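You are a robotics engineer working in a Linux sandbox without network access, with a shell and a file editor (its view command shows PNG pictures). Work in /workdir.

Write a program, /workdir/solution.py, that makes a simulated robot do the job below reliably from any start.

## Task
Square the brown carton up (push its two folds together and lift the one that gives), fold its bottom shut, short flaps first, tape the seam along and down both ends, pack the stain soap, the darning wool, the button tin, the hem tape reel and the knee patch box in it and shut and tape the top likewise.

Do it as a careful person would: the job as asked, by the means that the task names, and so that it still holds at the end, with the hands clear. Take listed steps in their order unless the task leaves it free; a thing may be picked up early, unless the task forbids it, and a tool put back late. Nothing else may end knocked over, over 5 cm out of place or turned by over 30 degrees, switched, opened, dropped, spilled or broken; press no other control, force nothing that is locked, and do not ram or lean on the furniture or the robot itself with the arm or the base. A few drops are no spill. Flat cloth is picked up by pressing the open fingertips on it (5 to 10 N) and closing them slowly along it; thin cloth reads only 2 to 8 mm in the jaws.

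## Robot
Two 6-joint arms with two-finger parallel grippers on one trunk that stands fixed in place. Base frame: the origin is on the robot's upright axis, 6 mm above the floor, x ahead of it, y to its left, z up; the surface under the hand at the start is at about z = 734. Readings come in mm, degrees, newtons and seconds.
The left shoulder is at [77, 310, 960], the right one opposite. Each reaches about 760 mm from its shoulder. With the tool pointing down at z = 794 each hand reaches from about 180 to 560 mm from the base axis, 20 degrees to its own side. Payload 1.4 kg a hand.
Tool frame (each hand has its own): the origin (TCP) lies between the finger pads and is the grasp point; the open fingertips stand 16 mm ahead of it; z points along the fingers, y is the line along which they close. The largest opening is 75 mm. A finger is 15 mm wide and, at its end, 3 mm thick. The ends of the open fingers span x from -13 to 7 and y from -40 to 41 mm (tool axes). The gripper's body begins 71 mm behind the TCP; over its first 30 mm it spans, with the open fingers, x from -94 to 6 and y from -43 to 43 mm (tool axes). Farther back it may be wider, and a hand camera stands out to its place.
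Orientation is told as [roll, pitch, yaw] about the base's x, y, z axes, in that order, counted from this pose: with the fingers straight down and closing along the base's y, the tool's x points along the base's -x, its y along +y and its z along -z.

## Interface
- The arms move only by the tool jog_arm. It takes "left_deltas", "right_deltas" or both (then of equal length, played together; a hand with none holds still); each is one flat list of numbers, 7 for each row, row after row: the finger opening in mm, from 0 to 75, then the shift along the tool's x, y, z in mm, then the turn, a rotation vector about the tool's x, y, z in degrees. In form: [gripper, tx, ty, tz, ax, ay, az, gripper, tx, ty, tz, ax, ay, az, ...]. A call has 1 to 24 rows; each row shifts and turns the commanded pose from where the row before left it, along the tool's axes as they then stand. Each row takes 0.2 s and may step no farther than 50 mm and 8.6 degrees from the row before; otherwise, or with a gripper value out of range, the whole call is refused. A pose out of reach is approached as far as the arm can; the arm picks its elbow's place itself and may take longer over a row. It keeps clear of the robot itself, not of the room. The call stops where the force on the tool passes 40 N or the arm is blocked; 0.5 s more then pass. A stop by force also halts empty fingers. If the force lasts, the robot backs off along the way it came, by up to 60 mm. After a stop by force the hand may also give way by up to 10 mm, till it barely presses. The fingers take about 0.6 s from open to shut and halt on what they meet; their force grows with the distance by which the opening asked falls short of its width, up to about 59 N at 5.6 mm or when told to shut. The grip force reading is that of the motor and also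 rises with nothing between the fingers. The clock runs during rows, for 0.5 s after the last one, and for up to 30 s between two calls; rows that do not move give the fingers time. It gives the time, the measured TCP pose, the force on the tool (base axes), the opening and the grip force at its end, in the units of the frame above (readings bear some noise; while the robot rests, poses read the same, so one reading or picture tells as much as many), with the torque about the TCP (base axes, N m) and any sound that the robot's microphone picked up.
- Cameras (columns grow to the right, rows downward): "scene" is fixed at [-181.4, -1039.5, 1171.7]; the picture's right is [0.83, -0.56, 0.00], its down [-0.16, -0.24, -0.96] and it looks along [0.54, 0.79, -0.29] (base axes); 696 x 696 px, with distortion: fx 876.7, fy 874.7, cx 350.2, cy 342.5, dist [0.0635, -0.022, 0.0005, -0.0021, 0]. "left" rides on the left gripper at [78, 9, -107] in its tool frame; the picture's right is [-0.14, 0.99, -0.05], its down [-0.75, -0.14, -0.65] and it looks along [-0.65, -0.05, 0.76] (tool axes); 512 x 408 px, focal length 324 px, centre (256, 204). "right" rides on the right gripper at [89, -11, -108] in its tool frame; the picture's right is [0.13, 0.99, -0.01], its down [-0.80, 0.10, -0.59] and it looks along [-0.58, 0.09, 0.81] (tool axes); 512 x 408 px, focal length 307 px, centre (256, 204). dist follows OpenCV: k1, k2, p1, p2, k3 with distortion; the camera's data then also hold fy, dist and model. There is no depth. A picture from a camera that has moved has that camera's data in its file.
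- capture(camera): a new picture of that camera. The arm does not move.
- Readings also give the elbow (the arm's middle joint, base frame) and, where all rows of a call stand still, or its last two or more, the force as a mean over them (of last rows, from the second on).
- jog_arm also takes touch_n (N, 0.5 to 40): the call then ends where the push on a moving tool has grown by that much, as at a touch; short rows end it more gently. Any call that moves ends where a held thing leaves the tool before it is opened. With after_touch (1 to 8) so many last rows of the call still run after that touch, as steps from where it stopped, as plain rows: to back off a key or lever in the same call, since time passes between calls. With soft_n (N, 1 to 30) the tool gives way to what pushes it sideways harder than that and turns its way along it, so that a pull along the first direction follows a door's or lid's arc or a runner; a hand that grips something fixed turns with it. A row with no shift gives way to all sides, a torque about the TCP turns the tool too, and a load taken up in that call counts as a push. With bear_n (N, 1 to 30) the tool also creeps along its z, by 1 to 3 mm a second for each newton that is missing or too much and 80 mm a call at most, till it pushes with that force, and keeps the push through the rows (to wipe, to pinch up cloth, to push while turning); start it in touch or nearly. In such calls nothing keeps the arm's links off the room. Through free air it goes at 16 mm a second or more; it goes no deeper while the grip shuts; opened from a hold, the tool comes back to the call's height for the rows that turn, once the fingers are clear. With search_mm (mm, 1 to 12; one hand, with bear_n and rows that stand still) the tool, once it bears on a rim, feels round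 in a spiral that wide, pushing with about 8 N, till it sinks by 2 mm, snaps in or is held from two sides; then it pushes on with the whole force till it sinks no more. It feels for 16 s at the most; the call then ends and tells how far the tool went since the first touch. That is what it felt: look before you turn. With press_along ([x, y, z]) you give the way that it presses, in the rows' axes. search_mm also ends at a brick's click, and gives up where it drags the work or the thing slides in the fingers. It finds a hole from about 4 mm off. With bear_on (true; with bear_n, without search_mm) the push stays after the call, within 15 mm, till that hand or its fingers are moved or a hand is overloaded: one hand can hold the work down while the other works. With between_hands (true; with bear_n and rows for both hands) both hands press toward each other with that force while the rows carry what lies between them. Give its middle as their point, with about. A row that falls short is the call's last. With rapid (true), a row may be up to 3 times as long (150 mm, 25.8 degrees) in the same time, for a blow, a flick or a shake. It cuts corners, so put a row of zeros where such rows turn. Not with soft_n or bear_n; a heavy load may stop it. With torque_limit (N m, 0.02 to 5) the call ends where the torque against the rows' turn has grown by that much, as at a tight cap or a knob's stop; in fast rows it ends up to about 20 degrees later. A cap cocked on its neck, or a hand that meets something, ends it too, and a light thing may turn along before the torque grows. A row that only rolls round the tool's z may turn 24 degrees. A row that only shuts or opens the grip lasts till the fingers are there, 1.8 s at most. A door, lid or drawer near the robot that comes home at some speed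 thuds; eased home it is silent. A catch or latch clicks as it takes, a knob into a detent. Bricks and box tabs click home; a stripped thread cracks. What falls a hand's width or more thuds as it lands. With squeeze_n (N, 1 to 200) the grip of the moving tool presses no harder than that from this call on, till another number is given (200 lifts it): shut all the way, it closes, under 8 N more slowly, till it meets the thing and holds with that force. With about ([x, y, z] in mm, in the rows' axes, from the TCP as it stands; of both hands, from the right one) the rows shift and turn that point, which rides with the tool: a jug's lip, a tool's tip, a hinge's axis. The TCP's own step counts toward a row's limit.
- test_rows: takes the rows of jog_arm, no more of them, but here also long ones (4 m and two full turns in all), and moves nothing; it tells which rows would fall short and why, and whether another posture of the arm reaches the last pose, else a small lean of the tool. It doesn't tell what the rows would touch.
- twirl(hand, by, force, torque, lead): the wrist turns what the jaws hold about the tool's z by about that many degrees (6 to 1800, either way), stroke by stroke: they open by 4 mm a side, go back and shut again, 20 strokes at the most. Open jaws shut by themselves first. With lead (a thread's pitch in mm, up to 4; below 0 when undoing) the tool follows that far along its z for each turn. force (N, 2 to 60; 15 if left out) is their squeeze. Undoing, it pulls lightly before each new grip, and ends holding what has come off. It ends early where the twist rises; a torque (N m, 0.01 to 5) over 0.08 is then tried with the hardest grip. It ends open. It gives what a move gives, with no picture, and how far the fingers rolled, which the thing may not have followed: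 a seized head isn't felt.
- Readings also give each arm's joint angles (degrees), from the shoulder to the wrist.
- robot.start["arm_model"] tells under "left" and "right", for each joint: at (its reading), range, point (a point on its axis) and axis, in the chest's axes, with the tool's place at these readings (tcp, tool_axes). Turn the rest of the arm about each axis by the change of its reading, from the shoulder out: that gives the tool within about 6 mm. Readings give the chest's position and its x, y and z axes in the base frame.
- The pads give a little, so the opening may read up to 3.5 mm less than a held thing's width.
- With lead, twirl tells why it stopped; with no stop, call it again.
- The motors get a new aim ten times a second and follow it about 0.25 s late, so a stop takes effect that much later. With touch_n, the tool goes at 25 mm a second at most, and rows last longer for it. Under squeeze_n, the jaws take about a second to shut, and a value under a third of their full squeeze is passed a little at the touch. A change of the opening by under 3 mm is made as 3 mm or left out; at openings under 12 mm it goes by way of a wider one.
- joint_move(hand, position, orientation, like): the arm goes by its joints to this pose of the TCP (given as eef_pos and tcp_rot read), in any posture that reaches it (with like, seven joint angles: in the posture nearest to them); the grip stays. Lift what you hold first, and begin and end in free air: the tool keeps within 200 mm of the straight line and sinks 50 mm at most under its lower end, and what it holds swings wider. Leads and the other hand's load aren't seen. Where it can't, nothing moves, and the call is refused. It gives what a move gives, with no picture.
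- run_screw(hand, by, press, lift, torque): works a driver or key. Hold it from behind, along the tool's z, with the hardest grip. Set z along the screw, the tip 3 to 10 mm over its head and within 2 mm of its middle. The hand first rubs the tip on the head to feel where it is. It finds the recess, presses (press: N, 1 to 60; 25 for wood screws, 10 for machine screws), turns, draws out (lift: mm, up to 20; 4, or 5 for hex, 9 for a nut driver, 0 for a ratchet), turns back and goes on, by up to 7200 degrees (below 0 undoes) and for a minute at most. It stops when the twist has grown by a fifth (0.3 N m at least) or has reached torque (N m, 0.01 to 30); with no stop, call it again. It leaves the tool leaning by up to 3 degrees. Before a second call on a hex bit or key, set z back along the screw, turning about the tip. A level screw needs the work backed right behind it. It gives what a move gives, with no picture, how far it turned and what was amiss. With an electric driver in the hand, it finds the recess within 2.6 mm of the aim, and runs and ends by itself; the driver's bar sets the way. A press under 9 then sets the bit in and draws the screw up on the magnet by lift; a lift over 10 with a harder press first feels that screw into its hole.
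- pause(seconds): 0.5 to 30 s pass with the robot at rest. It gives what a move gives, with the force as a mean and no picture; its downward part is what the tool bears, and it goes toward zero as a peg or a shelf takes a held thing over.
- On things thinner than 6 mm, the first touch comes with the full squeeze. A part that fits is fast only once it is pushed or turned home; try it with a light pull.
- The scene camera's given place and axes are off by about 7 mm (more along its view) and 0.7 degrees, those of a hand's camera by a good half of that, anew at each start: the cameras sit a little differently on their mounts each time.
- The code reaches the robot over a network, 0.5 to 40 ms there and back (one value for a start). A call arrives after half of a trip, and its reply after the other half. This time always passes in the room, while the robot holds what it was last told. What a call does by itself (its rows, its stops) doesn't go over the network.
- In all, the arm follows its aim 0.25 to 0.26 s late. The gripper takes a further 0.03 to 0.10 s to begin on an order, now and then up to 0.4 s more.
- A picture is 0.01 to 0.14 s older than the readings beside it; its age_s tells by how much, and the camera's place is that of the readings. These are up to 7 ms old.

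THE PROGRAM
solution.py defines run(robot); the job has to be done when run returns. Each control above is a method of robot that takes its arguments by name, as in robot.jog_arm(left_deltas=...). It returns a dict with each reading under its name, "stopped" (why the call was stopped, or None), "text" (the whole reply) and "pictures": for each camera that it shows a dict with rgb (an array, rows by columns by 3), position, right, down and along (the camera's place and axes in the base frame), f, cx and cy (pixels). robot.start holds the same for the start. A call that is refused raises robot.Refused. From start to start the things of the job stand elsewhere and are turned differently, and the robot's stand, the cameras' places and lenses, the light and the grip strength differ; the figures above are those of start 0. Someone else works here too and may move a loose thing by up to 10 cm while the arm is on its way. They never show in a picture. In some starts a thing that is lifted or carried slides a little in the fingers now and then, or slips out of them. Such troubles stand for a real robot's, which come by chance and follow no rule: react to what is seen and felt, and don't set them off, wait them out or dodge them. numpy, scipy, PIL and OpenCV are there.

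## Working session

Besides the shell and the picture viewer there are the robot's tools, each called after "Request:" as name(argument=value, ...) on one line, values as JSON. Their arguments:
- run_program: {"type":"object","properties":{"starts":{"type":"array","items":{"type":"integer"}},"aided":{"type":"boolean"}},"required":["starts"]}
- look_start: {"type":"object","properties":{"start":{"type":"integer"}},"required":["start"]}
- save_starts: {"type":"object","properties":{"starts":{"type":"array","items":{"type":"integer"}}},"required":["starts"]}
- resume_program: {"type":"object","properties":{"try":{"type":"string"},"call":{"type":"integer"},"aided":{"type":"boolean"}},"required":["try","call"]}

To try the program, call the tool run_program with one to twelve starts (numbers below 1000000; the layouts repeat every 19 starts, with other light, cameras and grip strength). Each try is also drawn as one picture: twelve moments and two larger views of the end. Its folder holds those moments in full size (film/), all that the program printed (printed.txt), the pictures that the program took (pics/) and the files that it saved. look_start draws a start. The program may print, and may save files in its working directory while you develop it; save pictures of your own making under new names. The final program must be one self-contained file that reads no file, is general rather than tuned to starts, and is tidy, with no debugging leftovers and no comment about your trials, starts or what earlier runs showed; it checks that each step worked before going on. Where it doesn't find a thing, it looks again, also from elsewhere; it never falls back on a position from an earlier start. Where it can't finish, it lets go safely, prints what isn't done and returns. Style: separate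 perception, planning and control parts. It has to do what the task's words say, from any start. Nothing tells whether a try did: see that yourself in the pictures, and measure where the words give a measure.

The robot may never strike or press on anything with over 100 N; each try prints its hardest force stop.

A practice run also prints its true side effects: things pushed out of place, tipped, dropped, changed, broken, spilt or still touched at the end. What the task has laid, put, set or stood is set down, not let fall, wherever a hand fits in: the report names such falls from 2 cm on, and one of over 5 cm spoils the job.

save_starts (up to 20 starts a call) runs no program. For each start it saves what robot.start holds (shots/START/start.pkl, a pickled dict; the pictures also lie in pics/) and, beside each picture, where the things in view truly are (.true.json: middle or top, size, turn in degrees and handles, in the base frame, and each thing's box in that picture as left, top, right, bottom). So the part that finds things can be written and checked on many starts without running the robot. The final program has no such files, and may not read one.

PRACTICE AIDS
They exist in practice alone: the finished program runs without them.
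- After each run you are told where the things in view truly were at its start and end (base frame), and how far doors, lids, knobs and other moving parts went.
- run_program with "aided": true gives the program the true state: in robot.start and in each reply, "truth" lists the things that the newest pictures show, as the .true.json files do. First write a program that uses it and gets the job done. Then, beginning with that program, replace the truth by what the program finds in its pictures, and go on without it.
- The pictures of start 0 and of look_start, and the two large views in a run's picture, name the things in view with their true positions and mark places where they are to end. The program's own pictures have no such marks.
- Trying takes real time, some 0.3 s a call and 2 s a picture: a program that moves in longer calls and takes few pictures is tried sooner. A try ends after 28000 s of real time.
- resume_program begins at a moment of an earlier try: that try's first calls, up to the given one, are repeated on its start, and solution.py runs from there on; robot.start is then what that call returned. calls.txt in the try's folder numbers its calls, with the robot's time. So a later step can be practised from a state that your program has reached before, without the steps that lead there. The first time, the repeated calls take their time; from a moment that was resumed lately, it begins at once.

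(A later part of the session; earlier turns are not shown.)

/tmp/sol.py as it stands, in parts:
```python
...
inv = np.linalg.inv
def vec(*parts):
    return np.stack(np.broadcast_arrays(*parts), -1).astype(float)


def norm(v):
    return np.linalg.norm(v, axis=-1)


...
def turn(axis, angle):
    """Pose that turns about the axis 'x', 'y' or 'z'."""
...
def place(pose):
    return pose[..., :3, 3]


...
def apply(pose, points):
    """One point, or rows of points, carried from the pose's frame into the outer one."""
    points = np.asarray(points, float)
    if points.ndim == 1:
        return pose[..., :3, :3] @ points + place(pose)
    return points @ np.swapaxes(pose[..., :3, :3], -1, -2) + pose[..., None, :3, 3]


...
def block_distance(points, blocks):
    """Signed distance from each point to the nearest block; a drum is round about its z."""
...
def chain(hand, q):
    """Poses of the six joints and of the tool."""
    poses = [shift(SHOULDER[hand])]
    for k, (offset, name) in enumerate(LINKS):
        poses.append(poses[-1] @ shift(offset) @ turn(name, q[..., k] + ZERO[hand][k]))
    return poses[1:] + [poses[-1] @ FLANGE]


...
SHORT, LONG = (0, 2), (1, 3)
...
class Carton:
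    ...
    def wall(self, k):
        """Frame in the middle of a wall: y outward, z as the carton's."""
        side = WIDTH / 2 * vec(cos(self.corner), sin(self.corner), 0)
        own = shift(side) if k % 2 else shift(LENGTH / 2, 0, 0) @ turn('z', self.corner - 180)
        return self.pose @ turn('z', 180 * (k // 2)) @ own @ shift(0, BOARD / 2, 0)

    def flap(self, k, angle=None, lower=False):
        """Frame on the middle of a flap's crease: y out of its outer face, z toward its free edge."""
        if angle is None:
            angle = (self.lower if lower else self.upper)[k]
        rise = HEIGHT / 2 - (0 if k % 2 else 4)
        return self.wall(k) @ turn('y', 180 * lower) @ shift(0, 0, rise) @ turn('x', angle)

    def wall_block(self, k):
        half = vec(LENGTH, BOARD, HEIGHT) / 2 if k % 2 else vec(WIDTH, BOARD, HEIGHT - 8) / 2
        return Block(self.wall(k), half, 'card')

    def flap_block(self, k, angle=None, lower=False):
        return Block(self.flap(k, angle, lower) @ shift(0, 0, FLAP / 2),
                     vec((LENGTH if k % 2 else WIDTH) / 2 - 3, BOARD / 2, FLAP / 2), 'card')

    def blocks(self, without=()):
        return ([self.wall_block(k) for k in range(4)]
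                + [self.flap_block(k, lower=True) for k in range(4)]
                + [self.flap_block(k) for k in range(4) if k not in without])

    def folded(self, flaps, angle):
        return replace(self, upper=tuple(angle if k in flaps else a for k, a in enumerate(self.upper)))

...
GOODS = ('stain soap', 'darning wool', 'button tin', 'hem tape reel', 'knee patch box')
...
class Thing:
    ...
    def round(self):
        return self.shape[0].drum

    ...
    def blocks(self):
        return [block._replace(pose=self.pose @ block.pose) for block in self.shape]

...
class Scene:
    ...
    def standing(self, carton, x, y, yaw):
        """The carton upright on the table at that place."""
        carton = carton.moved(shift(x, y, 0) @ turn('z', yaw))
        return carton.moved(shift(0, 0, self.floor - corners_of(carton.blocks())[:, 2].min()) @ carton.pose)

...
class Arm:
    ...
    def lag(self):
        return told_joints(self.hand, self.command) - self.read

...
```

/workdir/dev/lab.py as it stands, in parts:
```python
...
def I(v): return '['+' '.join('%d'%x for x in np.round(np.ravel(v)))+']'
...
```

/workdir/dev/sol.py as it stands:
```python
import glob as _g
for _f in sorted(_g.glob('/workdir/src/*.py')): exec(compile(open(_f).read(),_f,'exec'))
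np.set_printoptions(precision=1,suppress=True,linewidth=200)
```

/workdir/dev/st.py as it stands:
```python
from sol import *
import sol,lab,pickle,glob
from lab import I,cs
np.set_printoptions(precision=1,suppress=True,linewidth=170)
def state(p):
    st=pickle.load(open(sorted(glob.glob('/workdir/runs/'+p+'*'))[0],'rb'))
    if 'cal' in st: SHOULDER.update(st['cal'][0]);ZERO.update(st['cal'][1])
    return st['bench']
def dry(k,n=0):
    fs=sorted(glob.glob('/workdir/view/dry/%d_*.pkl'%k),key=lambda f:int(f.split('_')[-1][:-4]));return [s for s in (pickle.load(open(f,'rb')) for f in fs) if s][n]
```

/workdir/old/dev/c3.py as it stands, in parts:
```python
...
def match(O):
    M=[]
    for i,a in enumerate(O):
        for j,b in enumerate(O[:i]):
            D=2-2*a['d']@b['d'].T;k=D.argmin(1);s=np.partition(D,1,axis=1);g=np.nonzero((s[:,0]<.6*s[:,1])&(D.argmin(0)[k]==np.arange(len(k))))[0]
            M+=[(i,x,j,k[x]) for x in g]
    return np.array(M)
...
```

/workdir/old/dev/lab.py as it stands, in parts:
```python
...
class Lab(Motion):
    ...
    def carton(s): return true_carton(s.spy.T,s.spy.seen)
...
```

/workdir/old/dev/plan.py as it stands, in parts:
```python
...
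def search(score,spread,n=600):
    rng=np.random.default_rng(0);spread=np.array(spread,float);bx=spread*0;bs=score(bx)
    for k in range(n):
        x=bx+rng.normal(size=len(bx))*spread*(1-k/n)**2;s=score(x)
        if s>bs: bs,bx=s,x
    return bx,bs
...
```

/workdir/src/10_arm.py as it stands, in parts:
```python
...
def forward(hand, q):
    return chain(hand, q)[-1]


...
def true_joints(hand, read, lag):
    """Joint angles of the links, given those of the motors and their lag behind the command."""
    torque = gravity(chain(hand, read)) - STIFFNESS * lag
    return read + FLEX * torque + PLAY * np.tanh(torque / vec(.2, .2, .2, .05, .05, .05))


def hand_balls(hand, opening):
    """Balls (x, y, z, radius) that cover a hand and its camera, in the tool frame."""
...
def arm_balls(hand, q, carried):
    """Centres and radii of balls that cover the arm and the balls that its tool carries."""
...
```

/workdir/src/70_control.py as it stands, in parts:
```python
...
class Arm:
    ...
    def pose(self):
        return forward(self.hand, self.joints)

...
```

```bash
cd /workdir; sed -n '/^def hand_balls/,/^def arm_balls/p' src/10_arm.py; grep -n "WHOLE_FINGERS" src/55_plans.py | head -1; cat > /tmp/i.py <<'E'
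from st import *
from lab import ts
for run,s0,n in (('080_start133','s_0577',586),('077_start119','s_0677',687),('080_start132','s_0573',582),('080_start129',None,None),('080_start127',None,None)):
    if s0 is None: continue
    b=state(run+'/'+s0);s=b['scene']
    L=np.loadtxt('/workdir/runs/%s/lag.txt'%run);r=L[(L[:,0]==n)&(L[:,1]==1)][0];q=true_joints('right',r[4:10],r[10:16])
    B=hand_balls('right',48);c,rad=arm_balls('right',q,B);T=forward('right',q);C=s.carton.pose@turn('z',180*(s.carton.pose[0,1]<0))
    print(run,'q',I(q),'tool in carton',I(place(inv(C)@T)),(inv(C)@T)[:3,:3].round(2).tolist())
    for nm,bl in [('w%d'%k,[s.carton.wall_block(k)]) for k in range(4)]+[('f%d'%k,[s.carton.flap_block(k)]) for k in range(4)]+[(g,s.things[g].blocks()) for g in GOODS[:3]]:
        d=block_distance(c,bl)-rad;j=d.argmin()
        if d[j]<12: print('  ',nm,I(place(inv(C)@bl[0].pose)),'%.0f'%d[j],I(B[j]) if j<len(B) else j-len(B))
E
dev/py /tmp/i.py
```

```text
def hand_balls(hand, opening):
    """Balls (x, y, z, radius) that cover a hand and its camera, in the tool frame."""
    finger = [(-3, 1, 11, 4), (-7, 3, -15, 8), (-14, 5, -38, 13), (-10, 5, -60, 14), (-42, 5, -58, 14)]
    balls = [(x, side * (opening / 2 + y), z, r) for side in (1, -1) for x, y, z, r in finger]
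    balls += [(x, y, -80, 12) for x in (-84, -58, -31, -4) for y in (-33, 0, 33)]
    balls += [(x, 0, x / 6 - 132, 8) for x in (5, 23, 41, 59)]
    balls += [(-44, 0, -120, 32), (-44, 0, -166, 36), (89, 8 if hand == 'left' else -8, -116, 19)]
    return np.array(balls, float)


def arm_balls(hand, q, carried):
6:WHOLE_FINGERS, BUT_TIPS, BUT_PADS = 20, 0, -30
080_start133 q [14 31 18 32 -20 97] tool in carton [35 34 -1] [[-0.96, 0.03, 0.29], [0.08, 0.98, 0.19], [-0.28, 0.2, -0.94]]
   w3 [-3 77 0] 8 [-14 29 -38 13]
   f0 [-110 0 84] 6 [89 -8 -116 19]
   f2 [112 0 84] 4 [-84 33 -80 12]
   f3 [-3 75 88] 8 [-14 29 -38 13]
   darning wool [-5 -25 -26] 10 [-7 -27 -15 8]
   button tin [3 -28 7] 7 [-14 -29 -38 13]
077_start119 q [12 31 22 23 -18 94] tool in carton [32 38 1] [[-0.96, 0.0, 0.26], [0.06, 0.97, 0.22], [-0.26, 0.23, -0.94]]
   w3 [0 77 0] 5 [-14 29 -38 13]
   f0 [-109 0 84] 4 [89 -8 -116 19]
   f2 [112 0 84] 6 [-84 33 -80 12]
   f3 [0 74 88] 6 [-14 29 -38 13]
   darning wool [-1 -26 -23] 9 [-7 -27 -15 8]
   button tin [1 -28 10] 7 [-14 -29 -38 13]
080_start132 q [2 33 18 29 -20 88] tool in carton [37 38 -2] [[-0.94, 0.02, 0.33], [0.08, 0.98, 0.17], [-0.32, 0.19, -0.93]]
   w1 [-4 77 0] 3 [-14 29 -38 13]
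   f0 [112 0 84] 6 [-84 33 -80 12]
   f1 [-4 76 88] 5 [-14 29 -38 13]
   f2 [-111 0 84] 5 [89 -8 -116 19]
   darning wool [-8 -23 -27] 10 [-7 -27 -15 8]
   button tin [3 -29 7] 9 [-14 -29 -38 13]
```

```bash
cd /workdir; grep -n -i -A3 "FINGER" src/30_cameras.py | head -40; sed -n '/^def arm_balls/,$p' src/10_arm.py; dev/py dev/ov.py .9 3 080_start133/d_0592 080_start132/d_0588 080_start133/d_0581; for s in 127 129; do dev/g 080 $s 560 660 'MARK|lay_down:3[68].*R\[' | grep -A2 hem | grep lay; done; for s in 118 120 122 124; do dev/g 077 $s 540 700 'MARK|lay_down:38.*R\[' | grep -A1 hem | grep lay; done
```

```text
3:FINGER = np.array([(8, -1, 18), (-9, -1, 18), (8, 5, 18), (9, -2, -66), (-50, -2, -66), (9, 24, -60), (-50, 24, -60)])
4-RAIL = CORNERS * (52, 95, 10) + (-42, 0, -75)
5-SLANTS = 12
6-
--
69:        finger = FINGER + Y * self.opening / 2
70:        for part in (RAIL, finger, finger * (1, -1, 1)):
71-            cv2.fillConvexPoly(free, self.outline(apply(self.pose @ inv(self.mount), part)), 0)
72-        for centre, radius in zip(*self.other_arm):
73-            depth = apply(inv(self.pose), centre)[2]
def arm_balls(hand, q, carried):
    """Centres and radii of balls that cover the arm and the balls that its tool carries."""
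    poses = chain(hand, q)
    shoulder, elbow, wrist = (place(pose) for pose in poses[1:4])
    motor = apply(poses[4], [(0, 0, 46), (21, 0, 75), (-21, 0, 75), (0, 21, 75), (0, -21, 75)])
    links = [*(wrist + s * (elbow - wrist) for s in (0, .25, .5, .75, 1)), .6 * elbow + .4 * shoulder]
    centres = np.concatenate([apply(poses[6], carried[:, :3]), motor, np.stack(links, -2)], -2)
    return centres, np.r_[carried[:, 3], 33, 14, 14, 14, 14, 40, 38, 38, 45, 55, 45]
608 lay_down:36 C[435 -189 798] y92 u[-1 -1 -2 -2] R[471 -236 774] m[-6 1 -8] F[0 0 -2] g48 held[2 4 7]
609 lay_down:38 R[472 -236 773] m[-7 1 -7] F[0 0 -5] g48 held[1 3 7]
627 lay_down:36 C[427 -186 791] y98 u[-1 -1 -2 0] R[465 -218 764] m[-1 -1 -5] F[2 0 -2] g48 held[2 9 10]
628 lay_down:38 R[467 -218 758] m[-3 -1 0] F[0 0 -1] g48 held[1 9 10]
613 lay_down:38 R[466 -227 773] m[-1 0 -7] F[1 0 -8] g47 held[0 6 10]
594 lay_down:38 R[471 -226 784] m[-8 1 -13] F[2 1 -10] g47 held[1 5 10]
580 lay_down:38 R[467 -238 758] m[-7 0 -4] F[0 1 -5] g48 held[5 5 8]
602 lay_down:38 R[471 -242 759] m[-7 -1 -4] F[1 0 -6] g48 held[2 4 8]
```

View /workdir/view/a.png

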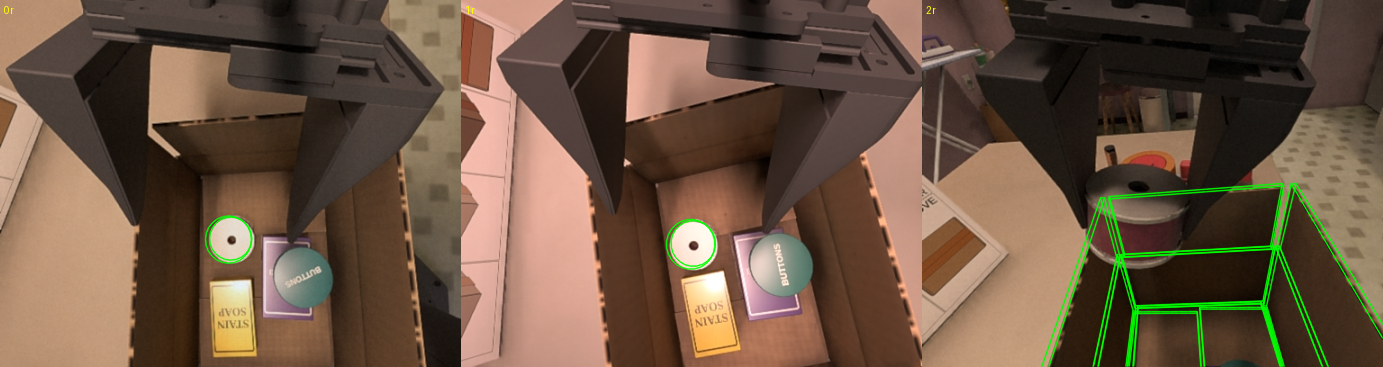

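```bash
cd /workdir; cat > /tmp/j.py <<'E'
from st import *
import re
N=lambda s:np.array([float(x) for x in s.split()])
out=[]
for d in sorted(glob.glob('/workdir/runs/07[67]*')+glob.glob('/workdir/runs/080*')):
    L=np.loadtxt(d+'/lag.txt');name=None
    for l in open(d+'/log.txt'):
        if l.startswith('MARK'): name=l.split()[2];mk=int(l.split()[1])
        m=re.match(r'\d+ == still_there C\[(.*?)\] y(-?\d+)',l)
        if m: C=N(m[1]);yaw=float(m[2])%180
        if name in('stain','darning','hem') and 'lay_down:38' in l and ' R[' in l:
            s=state(d.split('runs/')[1]+'/s_%04d'%mk)['scene'];n=int(l.split()[0]);r=L[(L[:,0]==n)&(L[:,1]==1)][0];q=true_joints('right',r[4:10],r[10:16])
            c=s.standing(s.carton,C[0],C[1],yaw).folded(range(4),0);k=min(LONG,key=lambda k:c.wall(k)[0,3]);edge=apply(c.flap(k),vec(np.arange(-107,108,2),0,75))
            P=chain('right',q);p=apply(inv(P[4]),edge);j=norm(p[:,:2]).argmin();B=hand_balls('right',48);cc,rad=arm_balls('right',q,B);dd=block_distance(cc,[c.flap_block(k)])-rad
            out.append((norm(p[j,:2]),d[-3:],name,I(p[j]),'model %.0f #%d'%(dd.min(),dd.argmin()-len(B)),re.search(r'm\[.*?\] F\[.*?\]',l)[0],'q4 %d q5 %d'%(q[3],q[4])))
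for o in sorted(out)[:34]: print('%.0f'%o[0],*o[1:])
print((inv(P[4])@P[6]).round(1),(inv(P[4])@P[3]).round(1))
E
dev/py /tmp/j.py
```

```text
0 120 stain [0 0 -82] model 42 #-2 m[0 3 0] F[1 0 -4] q4 19 q5 17
0 133 stain [0 0 -89] model 49 #-17 m[-3 -1 2] F[0 1 -3] q4 24 q5 19
1 118 stain [1 -1 -90] model 48 #-17 m[-2 0 3] F[0 0 -2] q4 24 q5 17
1 124 stain [1 0 -86] model 46 #-17 m[1 3 2] F[0 0 -3] q4 21 q5 20
4 129 stain [4 -1 -92] model 48 #-17 m[-1 -2 2] F[0 0 -2] q4 33 q5 17
6 119 stain [6 -1 -90] model 47 #-17 m[1 2 4] F[0 0 -1] q4 23 q5 17
6 132 stain [6 -2 -82] model 44 #-17 m[-1 2 3] F[0 1 -3] q4 25 q5 15
7 127 stain [6 -2 -94] model 50 #-17 m[1 1 4] F[0 0 -2] q4 24 q5 20
8 122 stain [7 -3 -95] model 51 #-17 m[-1 1 2] F[0 0 -1] q4 22 q5 19
8 123 stain [7 -4 -95] model 51 #-17 m[-2 0 2] F[0 0 -4] q4 28 q5 16
11 124 hem [11 3 -71] model 34 #-2 m[-7 -1 -4] F[1 0 -6] q4 21 q5 -21
12 123 hem [11 1 -81] model 43 #-2 m[-2 -1 -2] F[1 0 -4] q4 26 q5 -12
16 129 hem [16 3 -89] model 51 #-19 m[-3 -1 0] F[0 0 -1] q4 36 q5 -14
17 122 hem [16 5 -85] model 49 #-2 m[-7 0 -4] F[0 1 -5] q4 22 q5 -13
19 127 hem [18 6 -76] model 40 #-2 m[-7 1 -7] F[0 0 -5] q4 21 q5 -18
21 118 hem [21 3 -83] model 46 #-19 m[-1 0 -7] F[1 0 -8] q4 29 q5 -12
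23 132 hem [22 7 -89] model 49 #-19 m[-4 1 -16] F[4 0 -13] q4 29 q5 -19
25 120 hem [25 6 -86] model 49 #-19 m[-8 1 -13] F[2 1 -10] q4 27 q5 -15
26 119 hem [25 6 -83] model 47 #-19 m[-8 1 -17] F[3 1 -12] q4 23 q5 -16
26 119 hem [25 7 -82] model 46 #-19 m[-8 1 -18] F[3 0 -12] q4 23 q5 -17
29 133 hem [28 9 -84] model 46 #-19 m[-5 1 -15] F[3 0 -12] q4 31 q5 -20
30 118 darning [29 1 -57] model 5 #-8 m[0 -1 5] F[0 0 0] q4 42 q5 -1
30 132 darning [30 -1 -57] model 6 #-8 m[2 -2 5] F[0 0 -2] q4 41 q5 1
33 129 darning [33 4 -56] model 5 #-8 m[1 0 6] F[0 1 0] q4 49 q5 -3
33 133 darning [33 1 -60] model 6 #-17 m[1 -3 5] F[0 -1 -3] q4 43 q5 -1
33 124 darning [33 0 -61] model 7 #-17 m[0 -2 2] F[0 0 -3] q4 42 q5 1
34 119 darning [34 0 -58] model 5 #-8 m[0 1 0] F[0 1 -2] q4 39 q5 0
36 123 darning [36 -2 -69] model 14 #-8 m[-13 -5 -1] F[-1 -1 -5] q4 44 q5 2
36 120 darning [36 0 -63] model 8 #-17 m[-2 -1 1] F[0 0 -4] q4 43 q5 1
37 127 darning [37 1 -64] model 7 #-25 m[1 -1 2] F[0 -1 -3] q4 42 q5 3
37 122 darning [37 2 -60] model 6 #-17 m[1 -1 4] F[0 0 -1] q4 39 q5 1
126 116 darning [101 -77 -181] model 150 #-16 m[0 1 -2] F[0 0 -1] q4 71 q5 -1
195 115 stain [181 -71 -127] model 83 #-29 m[-1 -2 2] F[-1 -1 2] q4 63 q5 16
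199 114 stain [187 -66 -133] model 88 #-29 m[-1 -3 -1] F[0 0 0] q4 63 q5 13
[[  0.    0.    1.  166.3]
 [  1.   -0.1  -0.   43.5]
 [  0.1   1.    0.    6.4]
 [  0.    0.    0.    1. ]] [[  1.   -0.3   0.  -70.3]
 [  0.3   1.   -0.  -23.1]
 [  0.   -0.    1.    0. ]
 [  0.    0.    0.    1. ]]
```

```bash
cd /workdir; sed -i 's/k=min(LONG,/k=max(LONG,/; s/\[:34\]/[:26]/; $d' /tmp/j.py; sed -i "s/'model %.0f #%d'%(dd.min(),dd.argmin()-len(B))/'motor %.0f fing %.0f'%(dd[len(B):].min(),dd[:len(B)].min()),'tcp',I(place(inv(c.pose@turn('z',180*(c.pose[0,1]<0)))@P[6]))/" /tmp/j.py; dev/py /tmp/j.py
```

```text
20 127 darning [20 1 100] motor 8 fing 53 tcp [-6 -32 -10] m[1 -1 2] F[0 -1 -3] q4 42 q5 3
20 118 darning [20 0 101] motor 10 fing 55 tcp [-1 -29 -13] m[0 -1 5] F[0 0 0] q4 42 q5 -1
22 132 darning [22 -1 97] motor 6 fing 53 tcp [-8 -28 -15] m[2 -2 5] F[0 0 -2] q4 41 q5 1
22 124 darning [22 0 101] motor 9 fing 53 tcp [-5 -29 -12] m[0 -2 2] F[0 0 -3] q4 42 q5 1
22 120 darning [22 0 99] motor 7 fing 52 tcp [-7 -29 -10] m[-2 -1 1] F[0 0 -4] q4 43 q5 1
23 129 darning [23 3 104] motor 12 fing 54 tcp [3 -28 -7] m[1 0 6] F[0 1 0] q4 49 q5 -3
23 122 darning [23 1 101] motor 9 fing 53 tcp [-1 -29 -7] m[1 -1 4] F[0 0 -1] q4 39 q5 1
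26 133 darning [26 0 105] motor 12 fing 53 tcp [-6 -27 -10] m[1 -3 5] F[0 -1 -3] q4 43 q5 -1
26 119 darning [26 -1 102] motor 11 fing 54 tcp [-5 -29 -10] m[0 1 0] F[0 1 -2] q4 39 q5 0
27 123 darning [27 -1 92] motor 2 fing 45 tcp [-8 -21 -10] m[-13 -5 -1] F[-1 -1 -5] q4 44 q5 2
35 127 stain [32 -13 60] motor 3 fing 8 tcp [-42 30 -21] m[1 1 4] F[0 0 -2] q4 24 q5 20
35 118 stain [32 -12 63] motor 3 fing 9 tcp [-40 32 -24] m[-2 0 3] F[0 0 -2] q4 24 q5 17
35 132 stain [33 -11 69] motor 2 fing 12 tcp [-34 31 -22] m[-1 2 3] F[0 1 -3] q4 25 q5 15
35 119 stain [33 -13 63] motor 4 fing 11 tcp [-36 28 -22] m[1 2 4] F[0 0 -1] q4 23 q5 17
36 123 stain [34 -12 59] motor 4 fing 7 tcp [-36 31 -20] m[-2 0 2] F[0 0 -4] q4 28 q5 16
36 129 stain [34 -13 62] motor 5 fing 9 tcp [-41 31 -22] m[-1 -2 2] F[0 0 -2] q4 33 q5 17
36 122 stain [35 -11 60] motor 5 fing 7 tcp [-36 31 -20] m[-1 1 2] F[0 0 -1] q4 22 q5 19
37 133 stain [34 -16 63] motor 7 fing 8 tcp [-46 33 -21] m[-3 -1 2] F[0 1 -3] q4 24 q5 19
37 124 stain [34 -15 66] motor 5 fing 11 tcp [-42 31 -22] m[1 3 2] F[0 0 -3] q4 21 q5 20
39 129 hem [38 10 64] motor 7 fing 5 tcp [28 38 -15] m[-3 -1 0] F[0 0 -1] q4 36 q5 -14
39 120 stain [36 -15 70] motor 6 fing 14 tcp [-39 29 -23] m[0 3 0] F[1 0 -4] q4 19 q5 17
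40 123 hem [39 7 71] motor 6 fing 9 tcp [24 36 -16] m[-2 -1 -2] F[1 0 -4] q4 26 q5 -12
43 122 hem [41 11 67] motor 10 fing 7 tcp [30 38 -12] m[-7 0 -4] F[0 1 -5] q4 22 q5 -13
44 124 hem [42 14 80] motor 10 fing 14 tcp [37 34 -14] m[-7 -1 -4] F[1 0 -6] q4 21 q5 -21
45 118 hem [45 7 69] motor 11 fing 11 tcp [24 31 -10] m[-1 0 -7] F[1 0 -8] q4 29 q5 -12
48 127 hem [45 15 77] motor 13 fing 12 tcp [35 35 -9] m[-7 1 -7] F[0 0 -5] q4 21 q5 -18
```

```bash
cd /workdir; grep -A1 "^SLOTS" old/src_ctx12/55_plans.py; for d in runs/07[256]_*; do awk -v d=${d:5} '/^MARK/{n=$3} /lay_down:3[78]/ && / R\[/ && (n=="button"||n=="hem"||n=="knee"){match($0,/m\[[^]]*\] F\[[^]]*\]/); o=o" "substr(n,1,1)":"substr($0,RSTART,RLENGTH)} END{if(o)print d,o}' $d/log.txt; done | cut -c1-170; grep -h "!!" runs/07[256]_*/log.txt | grep -E "tin|reel|patch|wool|soap" | sort | uniq -c | cut -c1-150
```

```text
SLOTS = {'stain soap': (-44, 31, 0), 'darning wool': (0, -32, 0), 'button tin': (36, 31, 0),
         'hem tape reel': (-4, -33, 40), 'knee patch box': (0, 34, 28)}
072_start38  b:m[-8 1 0] F[-1 0 0] b:m[-1 0 -2] F[0 0 -2] h:m[0 0 0] F[0 0 -1] h:m[-2 0 -1] F[0 0 -1] k:m[1 -2 2] F[0 0 0] k:m[-1 3 -1] F[0 0 1]
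072_start39  b:m[-5 -2 0] F[0 0 4] b:m[-4 2 -1] F[0 0 -1] h:m[-2 2 -1] F[0 1 -1] h:m[-5 2 -2] F[1 1 -4] k:m[2 -1 1] F[0 1 3] k:m[0 1 -1] F[0 0 0]
072_start40  b:m[0 0 0] F[0 0 0] h:m[0 0 0] F[0 0 1] h:m[-1 -2 -1] F[0 0 1] k:m[0 -1 0] F[0 -1 -3] k:m[-2 -2 -1] F[0 -1 -2]
072_start42  b:m[0 2 0] F[0 1 1] b:m[-4 2 2] F[0 0 -1] h:m[3 2 -1] F[1 0 -2] h:m[-4 0 0] F[0 0 -2] k:m[2 1 1] F[0 1 1] k:m[1 0 -1] F[1 0 -1]
072_start43  b:m[-4 2 0] F[0 0 1] b:m[-1 -1 -2] F[0 0 -1] h:m[3 -1 0] F[0 -1 1] h:m[-3 -2 -6] F[0 0 -2] k:m[-1 3 1] F[0 0 1] k:m[-1 -1 -1] F[0 0 0]
075_start69  b:m[-5 -2 -1] F[0 0 0] b:m[-1 -1 1] F[0 0 0] h:m[-4 0 1] F[-1 0 2] h:m[1 2 -1] F[0 0 0] k:m[4 4 4] F[0 0 2] k:m[-2 5 1] F[-1 1 0]
075_start70  b:m[-2 -1 -2] F[0 0 1] b:m[1 0 3] F[-1 0 2] h:m[-2 0 0] F[0 -1 0] h:m[0 0 1] F[0 0 1] k:m[1 1 1] F[-1 0 2] k:m[-2 -1 -1] F[-1 0 1]
075_start73  b:m[-5 0 -3] F[0 0 0] b:m[-1 0 0] F[0 0 -1] h:m[-1 -2 -1] F[0 0 0] h:m[1 -1 -4] F[1 0 -3] k:m[1 3 1] F[0 1 0] k:m[-1 1 1] F[0 0 0]
075_start75  b:m[3 -2 -1] F[2 0 -3] b:m[-1 -4 2] F[1 0 -3]
075_start79  b:m[-3 -1 -1] F[0 0 0] b:m[-2 0 2] F[-1 0 1] h:m[-1 3 1] F[0 1 1] h:m[2 0 0] F[0 0 -1] k:m[-2 0 0] F[0 0 0] k:m[-1 -1 2] F[-1 -1 0]
076_start110  b:m[0 -2 2] F[0 0 0] b:m[-1 0 -1] F[0 0 -1] h:m[-7 1 -3] F[0 0 0] h:m[0 1 -1] F[0 0 0] k:m[0 3 1] F[0 0 1] k:m[-2 1 0] F[0 1 -1]
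076_start111  b:m[0 -3 1] F[0 -1 1] b:m[-1 3 1] F[0 0 1] h:m[-3 1 -6] F[0 0 -2] h:m[-1 2 -1] F[0 0 0] k:m[0 2 1] F[0 0 1] k:m[-1 2 1] F[0 0 0]
076_start112  b:m[0 -3 2] F[0 0 2] b:m[0 0 0] F[0 0 0] h:m[-5 0 0] F[-1 0 2] h:m[-3 2 1] F[-1 0 2] k:m[-3 4 1] F[0 0 2] k:m[-2 3 2] F[0 1 1]
076_start113  b:m[0 0 1] F[0 0 1] b:m[0 -1 -2] F[1 0 -3] h:m[0 3 -2] F[1 1 -1] h:m[-2 -1 0] F[0 0 0] k:m[0 -1 0] F[0 -1 2] k:m[0 -2 0] F[0 0 1]
076_start114  b:m[-1 -3 1] F[0 -1 0] b:m[2 -2 0] F[1 0 -2] h:m[0 2 1] F[0 1 -1] h:m[-1 -1 -1] F[0 0 -1] k:m[1 -1 0] F[0 0 0] k:m[-2 -2 0] F[-1 0 1]
076_start115  b:m[1 0 2] F[0 0 1] b:m[0 0 2] F[0 0 1] h:m[2 1 -1] F[1 0 -1] h:m[-3 -1 0] F[0 0 -1] k:m[1 1 1] F[1 1 -2] k:m[-2 1 0] F[0 0 -1]
      1 !! Not done: pack the goods, fold the top shut, tape the top (the button tin is not in the carton).
      2 !! Not done: pack the goods, fold the top shut, tape the top (the darning wool is not in the carton).
      9 !! Setback: no posture was found to put the darning wool in the carton.
      8 !! Setback: the button tin met something on its way down.
      2 !! Setback: the darning wool may have moved.
      9 !! Setback: the darning wool was not found.
      2 !! Setback: the fingers did not get round the darning wool.
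      1 !! Setback: the fingers missed the darning wool.
      2 !! Setback: the hem tape reel may have moved.
      1 !! Setback: the stain soap may have moved.
```

```bash
cd /workdir && wc -l src/* && ls runs | tail -30
```

```text
   173 src/00_head.py
   103 src/10_arm.py
   198 src/20_things.py
   158 src/30_cameras.py
   188 src/35_fitting.py
   149 src/40_finding.py
    73 src/50_paths.py
   582 src/55_plans.py
   217 src/70_control.py
   184 src/75_bench.py
   234 src/80_carton.py
   194 src/82_things.py
    95 src/90_job.py
  2548 total
076_start110
076_start111
076_start112
076_start113
076_start114
076_start115
076_start116
076_start117
077_start118
077_start119
077_start120
077_start121
077_start122
077_start123
077_start124
077_start125
078_start123
079_start126
079_start127
079_start128
079_start129
079_start130
079_start131
079_start132
079_start133
080_start126
080_start127
080_start129
080_start132
080_start133
```

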